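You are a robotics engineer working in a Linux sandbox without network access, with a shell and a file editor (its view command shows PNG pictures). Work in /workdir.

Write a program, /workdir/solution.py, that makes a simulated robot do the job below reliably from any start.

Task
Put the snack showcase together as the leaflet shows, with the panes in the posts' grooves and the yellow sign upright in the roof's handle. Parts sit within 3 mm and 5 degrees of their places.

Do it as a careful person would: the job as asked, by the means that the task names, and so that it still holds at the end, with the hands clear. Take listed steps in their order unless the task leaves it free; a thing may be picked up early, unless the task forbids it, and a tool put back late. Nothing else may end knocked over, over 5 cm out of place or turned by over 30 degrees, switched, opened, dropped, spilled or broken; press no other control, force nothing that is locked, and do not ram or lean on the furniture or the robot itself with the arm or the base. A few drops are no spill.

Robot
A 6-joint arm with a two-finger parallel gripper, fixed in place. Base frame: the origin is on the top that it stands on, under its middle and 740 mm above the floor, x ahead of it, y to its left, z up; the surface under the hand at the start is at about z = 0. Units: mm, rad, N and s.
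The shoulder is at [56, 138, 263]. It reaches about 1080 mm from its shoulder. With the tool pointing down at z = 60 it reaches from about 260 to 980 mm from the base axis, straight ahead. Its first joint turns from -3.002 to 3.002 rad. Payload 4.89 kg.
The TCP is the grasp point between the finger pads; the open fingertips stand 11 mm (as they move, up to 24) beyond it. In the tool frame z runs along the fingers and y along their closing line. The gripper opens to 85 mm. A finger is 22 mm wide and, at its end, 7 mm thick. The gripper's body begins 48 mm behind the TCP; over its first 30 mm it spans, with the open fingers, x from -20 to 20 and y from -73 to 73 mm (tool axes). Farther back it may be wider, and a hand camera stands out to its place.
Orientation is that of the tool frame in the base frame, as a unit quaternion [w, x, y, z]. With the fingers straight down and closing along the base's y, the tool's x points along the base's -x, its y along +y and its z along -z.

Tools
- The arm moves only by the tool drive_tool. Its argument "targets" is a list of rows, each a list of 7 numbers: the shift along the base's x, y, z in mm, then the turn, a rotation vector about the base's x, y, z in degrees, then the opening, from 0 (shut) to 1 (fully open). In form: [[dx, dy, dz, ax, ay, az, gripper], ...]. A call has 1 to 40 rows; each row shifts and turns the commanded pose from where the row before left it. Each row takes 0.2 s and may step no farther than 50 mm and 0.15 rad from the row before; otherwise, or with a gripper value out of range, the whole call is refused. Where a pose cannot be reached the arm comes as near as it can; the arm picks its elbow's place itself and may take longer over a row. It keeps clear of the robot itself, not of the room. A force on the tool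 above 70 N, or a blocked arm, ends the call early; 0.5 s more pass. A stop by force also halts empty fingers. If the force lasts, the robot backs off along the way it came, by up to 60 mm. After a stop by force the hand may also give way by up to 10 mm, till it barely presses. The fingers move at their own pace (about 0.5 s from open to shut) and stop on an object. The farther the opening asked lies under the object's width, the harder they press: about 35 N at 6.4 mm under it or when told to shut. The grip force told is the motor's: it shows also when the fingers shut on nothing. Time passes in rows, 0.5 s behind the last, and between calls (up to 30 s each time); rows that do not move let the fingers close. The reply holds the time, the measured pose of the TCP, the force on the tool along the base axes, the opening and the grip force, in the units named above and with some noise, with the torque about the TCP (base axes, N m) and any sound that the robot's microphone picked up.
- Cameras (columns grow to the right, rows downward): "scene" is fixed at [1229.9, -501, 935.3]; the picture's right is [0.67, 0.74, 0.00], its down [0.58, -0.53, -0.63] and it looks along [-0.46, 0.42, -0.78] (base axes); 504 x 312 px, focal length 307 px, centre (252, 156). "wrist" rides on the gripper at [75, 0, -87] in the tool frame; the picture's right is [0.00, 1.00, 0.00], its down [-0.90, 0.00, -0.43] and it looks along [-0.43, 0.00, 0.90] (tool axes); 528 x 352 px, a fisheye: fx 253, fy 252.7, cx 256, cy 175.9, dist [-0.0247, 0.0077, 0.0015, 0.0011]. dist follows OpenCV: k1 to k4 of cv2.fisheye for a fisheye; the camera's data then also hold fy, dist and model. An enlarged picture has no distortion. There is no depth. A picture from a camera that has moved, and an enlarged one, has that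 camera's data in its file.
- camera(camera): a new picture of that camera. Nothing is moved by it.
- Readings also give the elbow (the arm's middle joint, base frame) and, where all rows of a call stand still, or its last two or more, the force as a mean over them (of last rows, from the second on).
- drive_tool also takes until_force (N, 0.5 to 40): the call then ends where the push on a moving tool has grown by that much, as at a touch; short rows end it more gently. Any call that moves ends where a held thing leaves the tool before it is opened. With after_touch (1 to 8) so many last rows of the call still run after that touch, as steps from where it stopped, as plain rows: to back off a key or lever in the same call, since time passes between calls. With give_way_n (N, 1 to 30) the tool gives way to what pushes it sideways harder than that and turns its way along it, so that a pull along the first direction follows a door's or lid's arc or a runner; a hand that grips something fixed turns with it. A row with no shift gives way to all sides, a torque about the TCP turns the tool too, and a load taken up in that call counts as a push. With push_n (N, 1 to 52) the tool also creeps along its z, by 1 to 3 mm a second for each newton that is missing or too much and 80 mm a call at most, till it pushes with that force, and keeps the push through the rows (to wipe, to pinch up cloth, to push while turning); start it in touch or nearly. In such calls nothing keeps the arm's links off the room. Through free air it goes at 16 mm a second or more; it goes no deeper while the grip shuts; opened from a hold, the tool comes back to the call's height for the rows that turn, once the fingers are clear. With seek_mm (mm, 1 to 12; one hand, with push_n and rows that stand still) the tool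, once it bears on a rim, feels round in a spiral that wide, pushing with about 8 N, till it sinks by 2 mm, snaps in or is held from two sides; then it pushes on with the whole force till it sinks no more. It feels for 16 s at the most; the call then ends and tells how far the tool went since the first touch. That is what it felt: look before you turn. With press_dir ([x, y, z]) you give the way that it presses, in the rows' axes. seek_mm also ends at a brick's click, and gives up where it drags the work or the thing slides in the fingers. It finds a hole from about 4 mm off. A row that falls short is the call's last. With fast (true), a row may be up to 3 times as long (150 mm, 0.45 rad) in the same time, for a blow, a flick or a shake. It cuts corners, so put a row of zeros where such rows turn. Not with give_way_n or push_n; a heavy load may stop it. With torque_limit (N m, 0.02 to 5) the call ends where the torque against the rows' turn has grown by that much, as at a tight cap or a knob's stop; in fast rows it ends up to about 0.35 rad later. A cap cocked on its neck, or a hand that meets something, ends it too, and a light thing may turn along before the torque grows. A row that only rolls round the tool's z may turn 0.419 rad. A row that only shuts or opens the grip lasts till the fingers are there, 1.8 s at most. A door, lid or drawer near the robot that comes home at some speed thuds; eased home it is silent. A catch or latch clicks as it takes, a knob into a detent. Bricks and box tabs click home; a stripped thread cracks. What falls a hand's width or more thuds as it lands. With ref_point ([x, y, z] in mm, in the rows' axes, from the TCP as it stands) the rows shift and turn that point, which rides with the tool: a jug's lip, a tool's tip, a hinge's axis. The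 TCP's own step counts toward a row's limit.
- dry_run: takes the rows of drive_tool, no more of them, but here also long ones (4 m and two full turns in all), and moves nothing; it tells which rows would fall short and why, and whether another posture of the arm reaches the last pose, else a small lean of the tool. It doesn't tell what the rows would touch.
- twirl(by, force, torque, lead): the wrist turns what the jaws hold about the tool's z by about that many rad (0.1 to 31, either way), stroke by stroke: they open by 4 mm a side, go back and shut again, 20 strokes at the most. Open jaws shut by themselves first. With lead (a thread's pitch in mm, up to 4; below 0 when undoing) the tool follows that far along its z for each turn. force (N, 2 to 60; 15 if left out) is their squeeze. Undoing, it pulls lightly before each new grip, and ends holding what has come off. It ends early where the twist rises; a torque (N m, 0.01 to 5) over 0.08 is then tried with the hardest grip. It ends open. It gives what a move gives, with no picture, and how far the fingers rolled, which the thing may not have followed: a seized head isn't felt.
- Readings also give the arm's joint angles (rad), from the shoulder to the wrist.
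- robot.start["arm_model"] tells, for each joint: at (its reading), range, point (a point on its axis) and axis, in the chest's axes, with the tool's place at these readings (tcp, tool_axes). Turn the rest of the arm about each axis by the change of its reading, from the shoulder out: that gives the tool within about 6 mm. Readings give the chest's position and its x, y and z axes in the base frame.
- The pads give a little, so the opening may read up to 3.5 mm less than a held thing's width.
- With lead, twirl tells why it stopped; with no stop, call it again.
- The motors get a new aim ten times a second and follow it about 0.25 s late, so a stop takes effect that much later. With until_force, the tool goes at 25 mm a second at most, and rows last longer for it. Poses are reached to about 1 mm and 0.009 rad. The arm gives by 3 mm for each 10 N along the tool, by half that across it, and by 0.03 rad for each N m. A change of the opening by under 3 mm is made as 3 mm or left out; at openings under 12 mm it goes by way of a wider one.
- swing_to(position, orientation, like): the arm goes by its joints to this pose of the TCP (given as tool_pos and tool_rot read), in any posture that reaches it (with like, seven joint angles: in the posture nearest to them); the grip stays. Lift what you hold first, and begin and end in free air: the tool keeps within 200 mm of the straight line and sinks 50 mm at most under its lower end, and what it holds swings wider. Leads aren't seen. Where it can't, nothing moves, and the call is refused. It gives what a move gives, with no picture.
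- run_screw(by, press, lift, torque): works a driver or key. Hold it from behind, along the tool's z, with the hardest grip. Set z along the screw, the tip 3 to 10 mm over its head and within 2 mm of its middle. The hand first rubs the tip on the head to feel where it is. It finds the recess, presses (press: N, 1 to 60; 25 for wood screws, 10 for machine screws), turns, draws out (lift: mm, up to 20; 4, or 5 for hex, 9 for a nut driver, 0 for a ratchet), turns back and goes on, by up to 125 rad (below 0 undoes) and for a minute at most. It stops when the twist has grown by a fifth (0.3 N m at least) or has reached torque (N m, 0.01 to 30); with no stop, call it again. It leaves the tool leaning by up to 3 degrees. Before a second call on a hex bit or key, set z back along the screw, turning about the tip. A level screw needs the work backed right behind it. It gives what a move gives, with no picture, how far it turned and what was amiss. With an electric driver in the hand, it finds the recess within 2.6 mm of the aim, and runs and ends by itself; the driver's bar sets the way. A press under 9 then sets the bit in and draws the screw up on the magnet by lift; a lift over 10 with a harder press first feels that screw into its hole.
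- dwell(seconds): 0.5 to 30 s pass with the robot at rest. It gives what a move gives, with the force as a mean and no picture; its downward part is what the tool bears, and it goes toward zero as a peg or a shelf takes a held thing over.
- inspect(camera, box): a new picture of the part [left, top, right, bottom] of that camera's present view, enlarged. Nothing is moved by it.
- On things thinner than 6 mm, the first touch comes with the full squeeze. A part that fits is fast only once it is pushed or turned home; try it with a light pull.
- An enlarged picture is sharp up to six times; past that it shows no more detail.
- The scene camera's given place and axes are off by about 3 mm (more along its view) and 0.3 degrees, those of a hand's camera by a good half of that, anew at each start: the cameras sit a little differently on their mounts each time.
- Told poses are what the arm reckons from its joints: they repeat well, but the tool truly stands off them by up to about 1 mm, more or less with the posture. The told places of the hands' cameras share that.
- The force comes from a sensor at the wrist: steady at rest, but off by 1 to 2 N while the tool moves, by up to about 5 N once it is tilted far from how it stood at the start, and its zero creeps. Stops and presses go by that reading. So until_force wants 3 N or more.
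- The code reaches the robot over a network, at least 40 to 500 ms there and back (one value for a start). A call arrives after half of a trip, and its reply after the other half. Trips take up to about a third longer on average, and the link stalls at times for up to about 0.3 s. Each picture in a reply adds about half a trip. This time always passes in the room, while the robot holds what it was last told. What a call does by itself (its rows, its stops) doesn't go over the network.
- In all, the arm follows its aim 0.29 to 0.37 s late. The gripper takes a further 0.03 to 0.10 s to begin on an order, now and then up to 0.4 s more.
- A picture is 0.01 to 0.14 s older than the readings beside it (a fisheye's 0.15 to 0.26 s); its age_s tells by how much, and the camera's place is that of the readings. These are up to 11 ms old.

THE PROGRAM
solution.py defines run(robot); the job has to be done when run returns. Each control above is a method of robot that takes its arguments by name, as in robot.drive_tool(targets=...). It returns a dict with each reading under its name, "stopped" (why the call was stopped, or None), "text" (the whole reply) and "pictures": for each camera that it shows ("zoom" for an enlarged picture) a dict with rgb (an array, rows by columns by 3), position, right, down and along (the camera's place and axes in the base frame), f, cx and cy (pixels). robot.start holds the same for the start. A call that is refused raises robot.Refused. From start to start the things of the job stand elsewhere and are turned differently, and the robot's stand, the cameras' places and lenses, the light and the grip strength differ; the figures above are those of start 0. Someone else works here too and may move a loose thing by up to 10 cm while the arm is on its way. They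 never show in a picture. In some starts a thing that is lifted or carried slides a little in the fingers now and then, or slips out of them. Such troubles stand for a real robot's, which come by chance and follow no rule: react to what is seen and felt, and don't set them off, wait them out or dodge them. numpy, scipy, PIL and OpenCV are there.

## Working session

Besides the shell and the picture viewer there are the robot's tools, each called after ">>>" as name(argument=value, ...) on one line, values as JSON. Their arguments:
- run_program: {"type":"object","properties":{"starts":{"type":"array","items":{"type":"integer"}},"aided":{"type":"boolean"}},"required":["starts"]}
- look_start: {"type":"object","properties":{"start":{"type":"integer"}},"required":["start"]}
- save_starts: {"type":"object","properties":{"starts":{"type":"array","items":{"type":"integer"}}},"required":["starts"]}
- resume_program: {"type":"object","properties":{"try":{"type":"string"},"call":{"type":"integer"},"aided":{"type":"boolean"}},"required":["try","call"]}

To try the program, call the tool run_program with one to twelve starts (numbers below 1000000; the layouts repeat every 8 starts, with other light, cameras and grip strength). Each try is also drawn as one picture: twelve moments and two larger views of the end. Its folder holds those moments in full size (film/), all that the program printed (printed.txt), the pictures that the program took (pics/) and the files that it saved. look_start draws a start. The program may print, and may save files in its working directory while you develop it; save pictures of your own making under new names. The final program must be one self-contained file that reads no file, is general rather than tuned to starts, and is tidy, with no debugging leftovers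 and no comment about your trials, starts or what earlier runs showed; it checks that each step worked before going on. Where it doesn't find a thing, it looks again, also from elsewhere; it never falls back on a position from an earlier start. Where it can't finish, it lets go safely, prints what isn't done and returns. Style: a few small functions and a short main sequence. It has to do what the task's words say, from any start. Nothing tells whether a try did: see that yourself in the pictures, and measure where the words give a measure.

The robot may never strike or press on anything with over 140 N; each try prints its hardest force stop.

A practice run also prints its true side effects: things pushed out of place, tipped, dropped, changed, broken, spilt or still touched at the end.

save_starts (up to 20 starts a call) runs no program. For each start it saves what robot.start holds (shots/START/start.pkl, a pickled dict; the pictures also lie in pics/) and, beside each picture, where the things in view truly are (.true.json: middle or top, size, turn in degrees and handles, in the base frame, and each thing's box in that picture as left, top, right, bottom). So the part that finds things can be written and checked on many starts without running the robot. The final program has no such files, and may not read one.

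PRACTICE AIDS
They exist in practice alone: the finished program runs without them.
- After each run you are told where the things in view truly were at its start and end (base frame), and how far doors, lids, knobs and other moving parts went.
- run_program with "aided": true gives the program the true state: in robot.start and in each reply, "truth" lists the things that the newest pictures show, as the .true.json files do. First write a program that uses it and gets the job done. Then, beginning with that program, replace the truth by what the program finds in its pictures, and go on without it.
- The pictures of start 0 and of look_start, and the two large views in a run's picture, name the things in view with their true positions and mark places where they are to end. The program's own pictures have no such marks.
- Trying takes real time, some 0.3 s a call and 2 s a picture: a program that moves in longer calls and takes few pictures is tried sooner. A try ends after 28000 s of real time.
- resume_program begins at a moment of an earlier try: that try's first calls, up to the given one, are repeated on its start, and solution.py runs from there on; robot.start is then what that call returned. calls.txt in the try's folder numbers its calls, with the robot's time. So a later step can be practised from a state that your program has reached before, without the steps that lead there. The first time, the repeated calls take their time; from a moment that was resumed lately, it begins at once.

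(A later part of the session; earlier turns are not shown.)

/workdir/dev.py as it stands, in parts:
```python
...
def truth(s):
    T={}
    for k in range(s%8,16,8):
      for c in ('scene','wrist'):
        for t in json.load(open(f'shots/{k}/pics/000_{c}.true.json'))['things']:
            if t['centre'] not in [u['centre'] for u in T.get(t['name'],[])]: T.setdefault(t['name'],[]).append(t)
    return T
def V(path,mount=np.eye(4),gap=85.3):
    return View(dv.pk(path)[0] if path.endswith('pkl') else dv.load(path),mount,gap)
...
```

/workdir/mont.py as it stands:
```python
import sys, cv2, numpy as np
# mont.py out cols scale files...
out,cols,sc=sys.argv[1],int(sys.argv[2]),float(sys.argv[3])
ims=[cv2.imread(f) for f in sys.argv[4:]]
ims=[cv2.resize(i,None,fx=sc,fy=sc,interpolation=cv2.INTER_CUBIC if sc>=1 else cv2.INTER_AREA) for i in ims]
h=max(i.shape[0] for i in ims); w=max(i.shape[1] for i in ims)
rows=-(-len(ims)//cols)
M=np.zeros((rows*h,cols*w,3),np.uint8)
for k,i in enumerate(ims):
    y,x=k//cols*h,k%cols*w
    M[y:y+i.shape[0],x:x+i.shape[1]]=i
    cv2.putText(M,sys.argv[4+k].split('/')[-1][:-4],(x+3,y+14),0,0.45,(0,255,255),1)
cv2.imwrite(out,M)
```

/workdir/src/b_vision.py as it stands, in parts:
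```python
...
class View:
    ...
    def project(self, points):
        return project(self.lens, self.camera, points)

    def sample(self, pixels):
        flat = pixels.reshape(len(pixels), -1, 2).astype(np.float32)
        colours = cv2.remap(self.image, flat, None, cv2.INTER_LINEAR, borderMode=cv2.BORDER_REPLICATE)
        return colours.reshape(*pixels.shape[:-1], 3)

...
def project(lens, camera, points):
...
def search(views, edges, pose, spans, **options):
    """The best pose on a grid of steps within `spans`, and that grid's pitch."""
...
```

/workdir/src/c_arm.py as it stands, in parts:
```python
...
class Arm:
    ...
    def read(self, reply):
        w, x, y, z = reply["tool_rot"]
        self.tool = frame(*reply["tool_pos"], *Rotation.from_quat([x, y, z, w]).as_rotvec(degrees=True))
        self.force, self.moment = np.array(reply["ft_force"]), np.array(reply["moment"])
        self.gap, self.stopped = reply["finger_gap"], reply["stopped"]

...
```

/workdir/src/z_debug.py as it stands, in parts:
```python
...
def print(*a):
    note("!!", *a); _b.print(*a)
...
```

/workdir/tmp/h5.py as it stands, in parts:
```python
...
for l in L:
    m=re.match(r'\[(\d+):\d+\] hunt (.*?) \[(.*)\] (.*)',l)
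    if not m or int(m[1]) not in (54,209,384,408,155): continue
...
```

>>> run_program(starts=[52,53,54,55,56,57,58,59])

```text
start 52: the program ran to its end; ended at 740 s after 423 calls; force stops 0; side effects: none; picture: runs/025_start52/film.png
truly, at the start (base frame, mm): showcase base middle [592.0, -176.0, 29.0], turned -9.0 degrees; water pan middle [298.0, -34.0, 14.0], turned -6.0 degrees; snack tray middle [816.0, -262.0, 10.0], turned -5.0 degrees; snack tray middle [915.0, -306.0, 10.0], turned 1.0 degrees; snack tray middle [1040.0, -283.0, 10.0], turned 22.0 degrees; corner post middle [576.0, 28.0, 84.0], turned -3.0 degrees; corner post middle [636.0, 25.0, 84.0], turned -3.0 degrees; corner post middle [696.0, 21.0, 84.0], turned -3.0 degrees; corner post middle [756.0, 18.0, 84.0], turned -3.0 degrees; short pane middle [917.0, -45.0, 70.0], turned -19.0 degrees; short pane middle [927.0, -14.0, 70.0], turned -19.0 degrees; long pane middle [938.0, 18.0, 70.0], turned -19.0 degrees; long pane middle [948.0, 49.0, 70.0], turned -19.0 degrees; showcase roof middle [254.0, -238.0, 20.0], turned 6.0 degrees; snack sign middle [906.0, -78.0, 36.0], turned -19.0 degrees; leaflet middle [364.0, 189.0, 133.0], turned -5.0 degrees
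truly, at the end (base frame, mm): showcase base middle [595.0, -175.0, 29.0], turned -9.0 degrees; snack tray middle [596.0, -175.0, 62.0], turned -9.0 degrees; snack tray middle [519.0, -163.0, 62.0], turned -9.0 degrees; snack tray middle [674.0, -187.0, 62.0], turned -8.0 degrees; corner post middle [479.0, -76.0, 102.0], turned -9.0 degrees; corner post middle [454.0, -235.0, 102.0], turned -8.0 degrees; corner post middle [712.0, -274.0, 102.0], turned -9.0 degrees; short pane middle [467.0, -155.0, 116.0], turned 81.0 degrees; long pane middle [584.0, -254.0, 116.0], turned -9.0 degrees; showcase roof middle [592.0, -176.0, 192.0], turned -9.0 degrees; snack sign middle [593.0, -176.0, 228.0], turned -9.0 degrees; post block middle [666.0, 23.0, 12.0], turned -3.0 degrees
tray: it does not go home
roof: it slipped out of the fingers
the showcase is together

start 53: the program ran to its end; ended at 673 s after 409 calls; force stops 0; side effects: none; picture: runs/025_start53/film.png
truly, at the start (base frame, mm): showcase base middle [605.0, -151.0, 29.0], turned 4.0 degrees; water pan middle [283.0, -17.0, 14.0], turned 0.0 degrees; snack tray middle [822.0, -222.0, 10.0], turned -9.0 degrees; snack tray middle [926.0, -223.0, 10.0], turned 1.0 degrees; snack tray middle [1054.0, -192.0, 10.0], turned -1.0 degrees; corner post middle [450.0, 42.0, 84.0], turned -12.0 degrees; corner post middle [509.0, 30.0, 84.0], turned -12.0 degrees; corner post middle [567.0, 18.0, 84.0], turned -12.0 degrees; corner post middle [626.0, 6.0, 84.0], turned -12.0 degrees; short pane middle [937.0, -18.0, 70.0], turned 14.0 degrees; short pane middle [929.0, 15.0, 70.0], turned 14.0 degrees; long pane middle [921.0, 47.0, 70.0], turned 14.0 degrees; long pane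 middle [914.0, 79.0, 70.0], turned 14.0 degrees; showcase roof middle [243.0, -205.0, 20.0], turned 4.0 degrees; snack sign middle [945.0, -52.0, 36.0], turned 14.0 degrees; post block middle [538.0, 24.0, 12.0], turned -12.0 degrees
truly, at the end (base frame, mm): showcase base middle [605.0, -151.0, 29.0], turned 4.0 degrees; snack tray middle [605.0, -151.0, 62.0], turned 4.0 degrees; snack tray middle [526.0, -157.0, 62.0], turned 4.0 degrees; snack tray middle [685.0, -145.0, 62.0], turned 4.0 degrees; corner post middle [729.0, -62.0, 102.0], turned 4.0 degrees; corner post middle [482.0, -240.0, 102.0], turned 4.0 degrees; corner post middle [741.0, -221.0, 102.0], turned 4.0 degrees; short pane middle [735.0, -141.0, 116.0], turned 94.0 degrees; long pane middle [612.0, -230.0, 116.0], turned 4.0 degrees; showcase roof middle [604.0, -151.0, 192.0], turned 4.0 degrees; snack sign middle [605.0, -151.0, 228.0], turned 4.0 degrees; post block middle [538.0, 24.0, 12.0], turned -12.0 degrees
tray: it is no longer where it was
the showcase is together

start 54: the program ran to its end; ended at 698 s after 403 calls; force stops 0; side effects: none; picture: runs/025_start54/film.png
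truly, at the start (base frame, mm): showcase base middle [604.0, -165.0, 29.0], turned 4.0 degrees; water pan middle [295.0, -12.0, 14.0], turned 19.0 degrees; snack tray middle [819.0, -289.0, 10.0], turned 6.0 degrees; snack tray middle [927.0, -295.0, 10.0], turned -6.0 degrees; snack tray middle [1055.0, -252.0, 10.0], turned -13.0 degrees; corner post middle [446.0, -16.0, 84.0], turned 7.0 degrees; corner post middle [506.0, -9.0, 84.0], turned 7.0 degrees; corner post middle [565.0, -2.0, 84.0], turned 7.0 degrees; corner post middle [625.0, 5.0, 84.0], turned 7.0 degrees; short pane middle [860.0, -37.0, 70.0], turned -25.0 degrees; short pane middle [874.0, -7.0, 70.0], turned -25.0 degrees; long pane middle [888.0, 23.0, 70.0], turned -25.0 degrees; long pane middle [901.0, 53.0, 70.0], turned -25.0 degrees; showcase roof middle [283.0, -220.0, 20.0], turned 0.0 degrees; snack sign middle [846.0, -69.0, 36.0], turned -25.0 degrees
truly, at the end (base frame, mm): showcase base middle [604.0, -165.0, 29.0], turned 4.0 degrees; snack tray middle [605.0, -166.0, 62.0], turned 4.0 degrees; snack tray middle [526.0, -171.0, 62.0], turned 4.0 degrees; snack tray middle [684.0, -159.0, 62.0], turned 4.0 degrees; corner post middle [728.0, -75.0, 102.0], turned 4.0 degrees; corner post middle [480.0, -254.0, 102.0], turned 4.0 degrees; corner post middle [740.0, -235.0, 102.0], turned 4.0 degrees; short pane middle [734.0, -155.0, 116.0], turned 94.0 degrees; long pane middle [610.0, -245.0, 116.0], turned 5.0 degrees; showcase roof middle [604.0, -165.0, 192.0], turned 4.0 degrees; snack sign middle [604.0, -165.0, 228.0], turned 4.0 degrees; post block middle [535.0, -5.0, 12.0], turned 7.0 degrees
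sign: it slipped out of the fingers
the showcase is together

start 55: the program ran to its end; ended at 632 s after 336 calls; force stops 0; side effects: none; picture: runs/025_start55/film.png
truly, at the start (base frame, mm): showcase base middle [595.0, -165.0, 29.0], turned -9.0 degrees; water pan middle [247.0, -17.0, 14.0], turned -21.0 degrees; snack tray middle [822.0, -174.0, 10.0], turned -2.0 degrees; snack tray middle [920.0, -222.0, 10.0], turned 6.0 degrees; snack tray middle [1079.0, -202.0, 10.0], turned 12.0 degrees; corner post middle [522.0, 19.0, 84.0], turned 8.0 degrees; corner post middle [582.0, 28.0, 84.0], turned 8.0 degrees; corner post middle [641.0, 36.0, 84.0], turned 8.0 degrees; corner post middle [701.0, 45.0, 84.0], turned 8.0 degrees; short pane middle [913.0, 29.0, 70.0], turned 35.0 degrees; short pane middle [894.0, 55.0, 70.0], turned 35.0 degrees; long pane middle [875.0, 82.0, 70.0], turned 35.0 degrees; long pane middle [856.0, 109.0, 70.0], turned 35.0 degrees; showcase roof middle [265.0, -212.0, 20.0], turned 1.0 degrees; snack sign middle [933.0, 0.0, 36.0], turned 35.0 degrees; leaflet middle [354.0, 237.0, 133.0], turned 6.0 degrees
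truly, at the end (base frame, mm): showcase base middle [595.0, -165.0, 29.0], turned -9.0 degrees; water pan middle [595.0, -165.0, 36.0], turned -9.0 degrees; snack tray middle [596.0, -165.0, 62.0], turned -9.0 degrees; snack tray middle [518.0, -151.0, 62.0], turned -9.0 degrees; snack tray middle [674.0, -177.0, 62.0], turned -10.0 degrees; corner post middle [480.0, -65.0, 102.0], turned -9.0 degrees; corner post middle [737.0, -107.0, 102.0], turned -9.0 degrees; corner post middle [455.0, -223.0, 102.0], turned -10.0 degrees; corner post middle [711.0, -265.0, 102.0], turned -9.0 degrees; short pane middle [468.0, -144.0, 116.0], turned 81.0 degrees; short pane middle [724.0, -186.0, 116.0], turned 81.0 degrees; long pane middle [609.0, -86.0, 116.0], turned -9.0 degrees; long pane middle [855.0, 110.0, 70.0], turned 35.0 degrees; showcase roof middle [265.0, -212.0, 20.0], turned 1.0 degrees; snack sign middle [933.0, 0.0, 36.0], turned 35.0 degrees; post block middle [611.0, 32.0, 12.0], turned 8.0 degrees
tray: it is no longer where it was
no long pane is to be seen; not done: long pane, roof, sign

start 56: the program ran to its end; ended at 853 s after 444 calls; force stops 0; side effects: none; picture: runs/025_start56/film.png
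truly, at the start (base frame, mm): showcase base middle [602.0, -119.0, 29.0], turned -2.0 degrees; water pan middle [397.0, 60.0, 14.0], turned 1.0 degrees; snack tray middle [831.0, -202.0, 10.0], turned 0.0 degrees; snack tray middle [925.0, -163.0, 10.0], turned 3.0 degrees; snack tray middle [1075.0, -170.0, 10.0], turned -12.0 degrees; corner post middle [606.0, 34.0, 84.0], turned -1.0 degrees; corner post middle [666.0, 33.0, 84.0], turned -1.0 degrees; corner post middle [726.0, 31.0, 84.0], turned -1.0 degrees; corner post middle [786.0, 30.0, 84.0], turned -1.0 degrees; short pane middle [939.0, 37.0, 70.0], turned -26.0 degrees; short pane middle [953.0, 67.0, 70.0], turned -26.0 degrees; long pane middle [968.0, 96.0, 70.0], turned -26.0 degrees; long pane middle [982.0, 126.0, 70.0], turned -26.0 degrees; showcase roof middle [271.0, -141.0, 20.0], turned -6.0 degrees; snack sign middle [923.0, 6.0, 36.0], turned -26.0 degrees; leaflet middle [259.0, 287.0, 133.0], turned 6.0 degrees
truly, at the end (base frame, mm): showcase base middle [602.0, -119.0, 29.0], turned -2.0 degrees; snack tray middle [602.0, -119.0, 62.0], turned -2.0 degrees; snack tray middle [681.0, -122.0, 62.0], turned -3.0 degrees; corner post middle [735.0, -45.0, 102.0], turned -2.0 degrees; corner post middle [469.0, -194.0, 102.0], turned -2.0 degrees; corner post middle [729.0, -204.0, 102.0], turned -2.0 degrees; short pane middle [732.0, -124.0, 116.0], turned 88.0 degrees; long pane middle [606.0, -40.0, 116.0], turned -2.0 degrees; long pane middle [599.0, -200.0, 116.0], turned -2.0 degrees; showcase roof middle [602.0, -119.0, 192.0], turned -2.0 degrees; snack sign middle [602.0, -120.0, 228.0], turned -2.0 degrees; post block middle [696.0, 31.0, 12.0], turned -1.0 degrees
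water pan: it slipped out of the fingers
post: it does not go home
the showcase is together

start 57: the program ran to its end; ended at 748 s after 399 calls; force stops 0; side effects: none; picture: runs/025_start57/film.png
truly, at the start (base frame, mm): showcase base middle [599.0, -116.0, 29.0], turned 2.0 degrees; water pan middle [268.0, -2.0, 14.0], turned 15.0 degrees; snack tray middle [811.0, -232.0, 10.0], turned 6.0 degrees; snack tray middle [917.0, -243.0, 10.0], turned -5.0 degrees; snack tray middle [1079.0, -191.0, 10.0], turned 19.0 degrees; corner post middle [475.0, 49.0, 84.0], turned 1.0 degrees; corner post middle [535.0, 50.0, 84.0], turned 1.0 degrees; corner post middle [595.0, 51.0, 84.0], turned 1.0 degrees; corner post middle [655.0, 53.0, 84.0], turned 1.0 degrees; short pane middle [890.0, -72.0, 70.0], turned -3.0 degrees; short pane middle [892.0, -39.0, 70.0], turned -3.0 degrees; long pane middle [894.0, -6.0, 70.0], turned -3.0 degrees; long pane middle [896.0, 27.0, 70.0], turned -3.0 degrees; showcase roof middle [261.0, -189.0, 20.0], turned 2.0 degrees; snack sign middle [888.0, -107.0, 36.0], turned -3.0 degrees
truly, at the end (base frame, mm): showcase base middle [599.0, -116.0, 29.0], turned 2.0 degrees; snack tray middle [678.0, -113.0, 62.0], turned 1.0 degrees; corner post middle [727.0, -32.0, 102.0], turned 2.0 degrees; corner post middle [472.0, -199.0, 102.0], turned 2.0 degrees; corner post middle [732.0, -192.0, 102.0], turned 2.0 degrees; short pane middle [729.0, -111.0, 116.0], turned 92.0 degrees; long pane middle [602.0, -195.0, 116.0], turned 2.0 degrees; showcase roof middle [599.0, -116.0, 192.0], turned 2.0 degrees; snack sign middle [599.0, -116.0, 228.0], turned 2.0 degrees
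the showcase is together

start 58: the program ran to its end; ended at 751 s after 393 calls; force stops 0; side effects: none; picture: runs/025_start58/film.png
truly, at the start (base frame, mm): showcase base middle [600.0, -129.0, 29.0], turned 9.0 degrees; water pan middle [262.0, -13.0, 14.0], turned 1.0 degrees; snack tray middle [827.0, -242.0, 10.0], turned 0.0 degrees; snack tray middle [931.0, -235.0, 10.0], turned 1.0 degrees; snack tray middle [1066.0, -224.0, 10.0], turned -11.0 degrees; corner post middle [541.0, 53.0, 84.0], turned -4.0 degrees; corner post middle [601.0, 49.0, 84.0], turned -4.0 degrees; corner post middle [661.0, 45.0, 84.0], turned -4.0 degrees; corner post middle [721.0, 42.0, 84.0], turned -4.0 degrees; short pane middle [958.0, -55.0, 70.0], turned -9.0 degrees; short pane middle [963.0, -22.0, 70.0], turned -9.0 degrees; long pane middle [968.0, 11.0, 70.0], turned -9.0 degrees; long pane middle [973.0, 43.0, 70.0], turned -9.0 degrees; showcase roof middle [271.0, -184.0, 20.0], turned 2.0 degrees; snack sign middle [953.0, -89.0, 36.0], turned -9.0 degrees; post block middle [631.0, 47.0, 12.0], turned -4.0 degrees
truly, at the end (base frame, mm): showcase base middle [600.0, -129.0, 29.0], turned 9.0 degrees; snack tray middle [522.0, -142.0, 62.0], turned 9.0 degrees; corner post middle [459.0, -71.0, 102.0], turned 9.0 degrees; corner post middle [484.0, -229.0, 102.0], turned 9.0 degrees; short pane middle [472.0, -150.0, 116.0], turned 99.0 degrees; showcase roof middle [600.0, -129.0, 192.0], turned 9.0 degrees; snack sign middle [600.0, -129.0, 228.0], turned 9.0 degrees; post block middle [631.0, 47.0, 12.0], turned -4.0 degrees
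the showcase is together

start 59: the program ran to its end; ended at 811 s after 389 calls; force stops 0; side effects: none; picture: runs/025_start59/film.png
truly, at the start (base frame, mm): showcase base middle [613.0, -68.0, 29.0], turned 0.0 degrees; water pan middle [319.0, 50.0, 14.0], turned 6.0 degrees; snack tray middle [816.0, -170.0, 10.0], turned 1.0 degrees; snack tray middle [916.0, -184.0, 10.0], turned -4.0 degrees; snack tray middle [1031.0, -201.0, 10.0], turned -8.0 degrees; corner post middle [578.0, 91.0, 84.0], turned 1.0 degrees; corner post middle [638.0, 93.0, 84.0], turned 1.0 degrees; corner post middle [698.0, 94.0, 84.0], turned 1.0 degrees; corner post middle [758.0, 95.0, 84.0], turned 1.0 degrees; short pane middle [943.0, 21.0, 70.0], turned -31.0 degrees; short pane middle [959.0, 49.0, 70.0], turned -31.0 degrees; long pane middle [976.0, 78.0, 70.0], turned -31.0 degrees; long pane middle [993.0, 106.0, 70.0], turned -31.0 degrees; showcase roof middle [254.0, -162.0, 20.0], turned 0.0 degrees; snack sign middle [925.0, -9.0, 36.0], turned -31.0 degrees
truly, at the end (base frame, mm): showcase base middle [613.0, -68.0, 29.0], turned 0.0 degrees; snack tray middle [612.0, -68.0, 62.0], turned 0.0 degrees; snack tray middle [533.0, -68.0, 62.0], turned 0.0 degrees; snack tray middle [691.0, -69.0, 62.0], turned -179.0 degrees; corner post middle [743.0, 11.0, 102.0], turned 0.0 degrees; corner post middle [482.0, -147.0, 102.0], turned 0.0 degrees; corner post middle [742.0, -148.0, 102.0], turned 0.0 degrees; short pane middle [742.0, -69.0, 116.0], turned 90.0 degrees; long pane middle [613.0, 12.0, 116.0], turned 0.0 degrees; long pane middle [612.0, -148.0, 116.0], turned 0.0 degrees; showcase roof middle [612.0, -69.0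, 192.0], turned 0.0 degrees; snack sign middle [612.0, -70.0, 228.0], turned 0.0 degrees
the showcase is together
```

```bash
cd /workdir; cat > ev.py <<'E'
import sys,re
# ev.py RUN pattern [a b] : compact log lines
d=sys.argv[1]; a,b=(int(sys.argv[3]),int(sys.argv[4])) if len(sys.argv)>3 else (0,9999)
for l in open(f'/workdir/runs/{d}/log.txt'):
    m=re.match(r'\[(\d+):',l)
    if m and a<=int(m[1])<=b and re.search(sys.argv[2],l):
        l=re.sub(r' +',' ',l.strip()); l=re.sub(r'tool_rot.*?ft_force','F',l); l=re.sub(r'joint angles.*','',l); l=re.sub(r'(\d+\.\d)\d+',r'\1',l) if 'sup' not in l and len(sys.argv)>5 else l
        print(l[:170])
E
python3 ev.py 025_start52 'base|tray|!!|reply' 40 175; echo; python3 ev.py 025_start52 'base|roof|!!|reply|sign' 300 430
```

```text
[51:86] grasp tray [ 816.22 -260.78 20. 0. 0. -5.35] [ 0. -63.5 11. 0. 180. 0. ]
[57:96] grab tray 2.9 [-0.1 -0.1 0.6]
[60:100] base [ 0.15 -0.57 0.58 -0. -0. -0.03] 0.93
[61:100] hold tray [-0.45 -0.05 0.03 -0.15 0.41 -0.35] 0.96
[66:109] lower tray True [-0.26 -0.08 0.15 0.07 0.05 0.13] [ 0.3 -0.1 0.9] [0.02 0.05 0. ]
[75:120] see tray [ 0.12 0.29 0.55 0.25 0.65 -0.28] 0.95
[79:127] grasp tray [ 915. -304.93 20. 0. 0. 0.46] [ 0. -63.5 13.5 0. 160. 0. ]
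[85:138] grab tray 2.9 [-0.2 0.1 0.2]
[88:144] base [-0.87 -0.21 1.06 0. 0. 0.1 ] 0.85
[89:144] hold tray [-0.22 0.02 -0.06 -0.01 0.71 0.04] 0.83
[95:154] lower tray True [ 0.84 -0.57 0.33 0.45 0.09 0.03] [-0.2 0.1 0.5] [-0.09 -0.02 -0.02]
[104:165] see tray [ 1.78 0.32 0.08 -0.76 -2.16 -0.19] 0.9
[120:213] grasp tray [ 944.53 -270.29 20. 0. 0. 39.27] [ 0. 63.5 11. 0. 180. 0. ]
[127:224] grab tray 2.9 [0.1 0.1 0.3]
[130:228] base [-0. -0.07 -0.27 0. 0. -0.14] 0.96
[131:228] hold tray [-2.39 0.08 -0.05 0.1 -0.46 0.69] 0.41
[131:228] hold tray [ 0.93 0.19 6.84 -0.71 -0.7 0.41] 0.77
[131:228] hold tray [ 0.94 0.2 6.81 -0.72 -0.69 0.41] 0.77
[135:236] lower tray True [-0.18 0.33 5.95 0.13 -0.1 0.13] [ 0.3 -0.2 -0.2] [0.05 0.02 0.02]
[135:236] !! tray: it does not go home
[140:238] base [ 0. -0.31 -0.09 0. 0. -0.12] 1.0
[141:238] hold tray [-2.88 0.05 -0.05 0.11 -0.17 0.68] 0.43
[141:238] hold tray [ 0.74 0.14 6.42 -0.52 0.09 0.42] 0.8
[145:246] lower tray True [ 0.46 0.45 -0.61 0.08 0.06 -0.07] [ 0.1 -0.1 1.1] [ 0.02 0.04 -0.01]
[154:257] see tray [ 0.49 0.64 0.75 -0.02 0.73 0.31] 0.95
[167:278] base [-0.45 -0.34 0.87 0. -0. 0.06] 0.99

[307:524] base [-0.68 -0.63 -0.03 -0. -0. -0.1 ] 1.0
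[335:580] base [-1.13 -0.09 0.7 0. -0. -0.1 ] 0.98
[351:615] grasp roof [ 254.68 -238.24 13. 0. 0. 5.53] [ 4. 0. 29. -0. -160. -0.]
[357:624] grab roof 22.1 [ 0.5 0.1 -0.2]
[359:631] reply: t: 630.7 | tool_pos: [389.4, -275.8, 245.0] | F: [0.3, 0.0, 0.1] | moment: [0.04, 0.02, 0.0] | finger_gap: 0.0 | gripper_force: 16.9 | 
[359:631] !! roof: it slipped out of the fingers
[370:643] see roof [-0.02 -5.88 -7.59 -2.17 7.04 0.35] 0.4
[382:664] hunt roof [ 289.17 -317.16 13.03 0.17 -0.1 17.37] 0.87 0.89
[382:664] grasp roof [ 289.17 -317.16 13. 0. 0. 17.37] [ 4. 0. 29. -0. -160. -0.]
[388:680] grab roof 22.1 [-0.2 0.9 3.5]
[391:688] hold roof [0.14 0.11 0.16 0.14 0.16 0.24] 0.91
[394:693] lower roof True [-0.78 -0.3 0. 0.09 0.05 -0.13] [ 0.9 -0.6 -2.5] [ 0.08 0.13 -0.04]
[403:705] see roof [-0.55 -0.17 0.66 0.19 0.04 0.04] 0.84
[407:711] see sign [-0.45 0.08 -0. -0.08 -0. 0. ] 1.0
[407:711] grasp sign [905.62 -77.33 66. -0.08 0.01 -18.66] [-10. 0. -8. 0. 180. 0.]
[412:720] grab sign 2.9 [0. 0.1 0.1]
[415:727] hold sign [-0.77 0.03 -0.12 0.01 -0.07 -0. ] 1.0
[417:731] lower sign True [ 0.24 0.14 -0.07 0.01 -0.09 0.01] [-0.1 0. 0.6] [0.02 0.01 0.01]
[422:738] see sign [-0.13 0.02 -0. -0.02 -0. 0. ] 1.0
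[422:738] !! the showcase is together
```

```bash
cd /workdir && python3 ev.py 025_start54 'sign|reply| at ' 370 410; python3 ev.py 025_start54 'hold|lower' | awk '{print $1,$2,$3,$4,$5,$6,$7,$8,$9,$10,$11}' | cut -c1-70 | head -30; echo; python3 ev.py 025_start55 '.' 305 340; echo;  python3 ev.py 025_start56 'post|reply' | grep -B6 -A8 'go home'
```

```text
[371:650] grab sign 2.8 [ 0. -0.5 1.4]
[373:653] reply: t: 653.0 | tool_pos: [835.6, -65.7, 145.4] | F: [-0.1, 0.2, -0.2] | moment: [-0.03, 0.0, 0.01] | finger_gap: 0.0 | gripper_force: 14.8 | 
[373:653] !! sign: it slipped out of the fingers
[373:653] at [835.6 -65.7 145.4] gap 0.0 F [-0.1 0.2 -0.2] stopped in row 3: the held thing left the tool; the commanded pose is now the measured one
[384:665] see sign [13.3 2.41 -0.05 -2.3 -0. -0. ] 0.35
[386:668] see sign [-1.22 -0.05 -0. 0.05 -0. -0. ] 1.0
[386:668] grasp sign [843.52 -69.13 66. 0.27 -0.06 -24.46] [-10. 0. -8. 0. 180. 0.]
[391:677] grab sign 2.8 [-0.1 0. 0.5]
[394:683] hold sign [ 0.13 -0.03 -0.06 0.09 0.05 0.09] 1.0
[397:688] lower sign True [ 0.27 -0.56 7.03 0.25 0.19 -0.03] [0.1 0.3 0. ] [-0.06 0.01 0.01]
[402:695] see sign [-1.01 -0.85 -0.01 0.81 0. -0. ] 0.99
[36:64] hold water pan [ 1.02 0.23 0.25 -0.01 -0.04 0.09]
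[40:72] lower water pan True [-0.19 0.11 -1.04 -0.16 0.43 0.07]
[63:105] hold tray [ 0.6 0.21 0.04 0.02 1.89 -0.19] 0.63
[63:105] hold tray [-0.19 0.15 2.09 -0. 0.64 -0.14] 0.89 
[66:111] lower tray True [ 0.44 -0.4 -1.72 -0.03 -0.04 0.09]
[89:145] hold tray [ 1.69 0.11 -0.06 -0.18 0.67 -0.06] 0.6
[89:145] hold tray [ 0.7 -0.02 2.07 0.57 0.73 -0.14] 0.87
[91:149] lower tray True [ 0.26 -0.18 -1.44 0.04 0.01 -0.06]
[127:222] hold tray [-2.55 0.11 0.07 0.32 -0.32 0.72] 0.33 
[127:222] hold tray [ 2.63 0.09 5.63 1.42 -3.17 -0.56] 0.93
[131:229] lower tray True [ 0.47 -0.3 -2.4 -0.14 0.12 -0.3
[154:262] hold post [ 0.16 0.11 -0.02 0.34 -0.22 0.03] 1.0
[157:269] lower post True [ 0.29 -0.53 -0.28 -0. -0.34 -0.31]
[178:298] hold post [ 0.12 -0.06 0.01 -0.21 -0.25 0.25] 1.0
[180:303] lower post True [ 0.13 -0.35 -0.01 0.1 -0.14 -0.19]
[200:330] hold post [-0.43 -0.04 -0.1 -0.07 -0.17 0.01] 0.96 
[204:338] lower post True [ 0.8 0.18 -0.2 -0.26 -0.05 0.06]
[224:364] hold post [-0.18 -0.03 -0.14 -0.23 -0.31 0.18] 0.94 
[227:371] lower post True [ 0.66 -0.62 0.14 0.14 0.15 0.12]
[251:422] lower short pane True [ 0.62 0.4 0.52 -0.02 -0.09
[275:475] lower short pane True [ 0.24 -0.31 5.96 0.34 0.26
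[299:525] lower long pane True [ 0.59 -0.3 0.44 -0.23 0.03
[329:582] lower long pane True [ 0.41 0.1 0.16 -0.14 -0.13
[347:613] hold roof [ 0.11 0.02 0.47 -0.12 0.17 0.17] 0.99
[353:623] lower roof True [-0.45 -0.51 -0.9 0.15 0.07 0.03] [-0.3
[394:683] hold sign [ 0.13 -0.03 -0.06 0.09 0.05 0.09] 1.0
[397:688] lower sign True [ 0.27 -0.56 7.03 0.25 0.19 -0.03]

[309:578] grab long pane 3.9 [ 0.7 -0.9 2. ]
[310:580] carry 8.31
[312:585] base [ 0.7 -0.47 0.03 -0. -0. -0.11] 1.0
[322:611] lower long pane True [ 0.35 0.12 2.25 -0.09 -0.1 0.12] [ 0. -1.6 -0.5] [0.24 0. 0.08]
[327:618] fit56 n=2 [609.08 -85.37 178.76] -9.29 d [-0. 0.45 -0.24 -1.25 0. -0.01] sup 1.00
[327:618] see long pane [-0. 0.45 -0. -0.2 0. -0. ] 1.0
[329:622] fit57 n=14 [895.36 54.16 26.05] 35.17 d [ 0.03 -0.32 0.05 -0.06 -0.13 -0.07] sup 0.92
[331:624] fit58 n=2 [855.96 110.06 133. ] 35.21 d [ 0. 2.39 -0. -0. -0.02 0.05] sup 0.50
[333:626] fit59 n=2 [855.93 110.12 133.01] 35.19 d [ 0. 2.46 0.01 0.01 -0. 0.02] sup 0.50
[335:629] fit60 n=2 [856.12 109.84 132.95] 35.09 d [-0. 2.12 -0.05 0.06 -0.01 -0.08] sup 0.61
[335:629] see long pane [-0. 2.12 -0.02 -0.96 0. -0. ] 0.61
[335:629] !! no long pane is to be seen; not done: long pane, roof, sign

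[38:76] reply: t: 76.3 | tool_pos: [401.5, 61.3, 226.8] | F: [0.6, 0.6, -1.0] | moment: [-0.08, 0.17, 0.02] | finger_gap: 0.0 | gripper_force: 29.5 | 
[181:341] see post [-1.12 -0.08 0. 0. 0. -0. ] 0.94
[181:341] grasp post [785.37 30.46 164. 0. 0. -1.55] [ 0. 0. -22. 0. 180. 0.]
[188:354] grab post 20.0 [0. 0.1 1. ]
[192:360] hold post [-1.26 0.08 -0.68 0.18 -0.16 -0.02] 0.98
[199:374] lower post True [ 0.7 0.46 28.38 0.04 0.07 0.01] [ 1.4 -0.8 -0.3] [ 0.08 -0.03 -0.01]
[199:374] !! post: it does not go home
[205:378] hold post [ 0.39 0.01 -0.31 -0.02 -0.19 0.02] 1.0
[211:391] lower post True [ 0.03 0.46 0.8 0.06 -0.34 0.1 ] [ 1.4 -1. 0.7] [-0.05 -0.14 0.03]
[216:397] see post [-0.43 0.42 0. 0. 0. -0.04] 0.99
[220:402] see post [-0.98 -0.05 0. 0. 0. -0.07] 0.91
[220:402] grasp post [725.36 32.06 164. 0. 0. -1.63] [ 0. 0. -22. 0. 180. 0.]
[229:418] grab post 20.0 [-0.4 -0.5 0.7]
[233:425] hold post [-1.56 0.02 -0.78 -0.08 -0.1 -0.02] 0.96
[236:433] lower post True [ 0.92 -0.02 0.57 -0.26 -0.11 -0.21] [ 0.3 -1.1 1.3] [ 0.09 -0.15 0. ]
```

```bash
cd /workdir && python3 mont.py tmp/m.png 3 0.6 runs/025_start55/fit05{8,9}.jpg runs/025_start55/fit060.jpg; python3 - <<'E'
exec(open('dev.py').read())
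# table's -y edge from the scene pictures
for s in range(8):
    v=V(f'shots/{s}/pics/000_scene.png'); v.hidden=[]; out=[]
    for x in (300,450,900):
        ys=np.arange(-600,-200,2.); P=np.stack([0*ys+x,ys,0*ys],-1); c=v.sample(v.project(P)[None])[0]
        blue=c[:,2]>c[:,0]*1.05
        out.append(ys[np.argmax(np.convolve(blue,np.ones(3),'same')>=3)])
    print(s,truth(s)['showcase base'][0]['centre'][1],out)
E
```

```text
0 -119.0 [np.float64(-290.0), np.float64(-290.0), np.float64(-290.0)]
1 -116.0 [np.float64(-346.0), np.float64(-346.0), np.float64(-342.0)]
2 -129.0 [np.float64(-342.0), np.float64(-342.0), np.float64(-342.0)]
3 -68.0 [np.float64(-280.0), np.float64(-282.0), np.float64(-282.0)]
4 -176.0 [np.float64(-390.0), np.float64(-388.0), np.float64(-388.0)]
5 -151.0 [np.float64(-332.0), np.float64(-332.0), np.float64(-334.0)]
6 -165.0 [np.float64(-392.0), np.float64(-390.0), np.float64(-388.0)]
7 -165.0 [np.float64(-330.0), np.float64(-330.0), np.float64(-330.0)]
```

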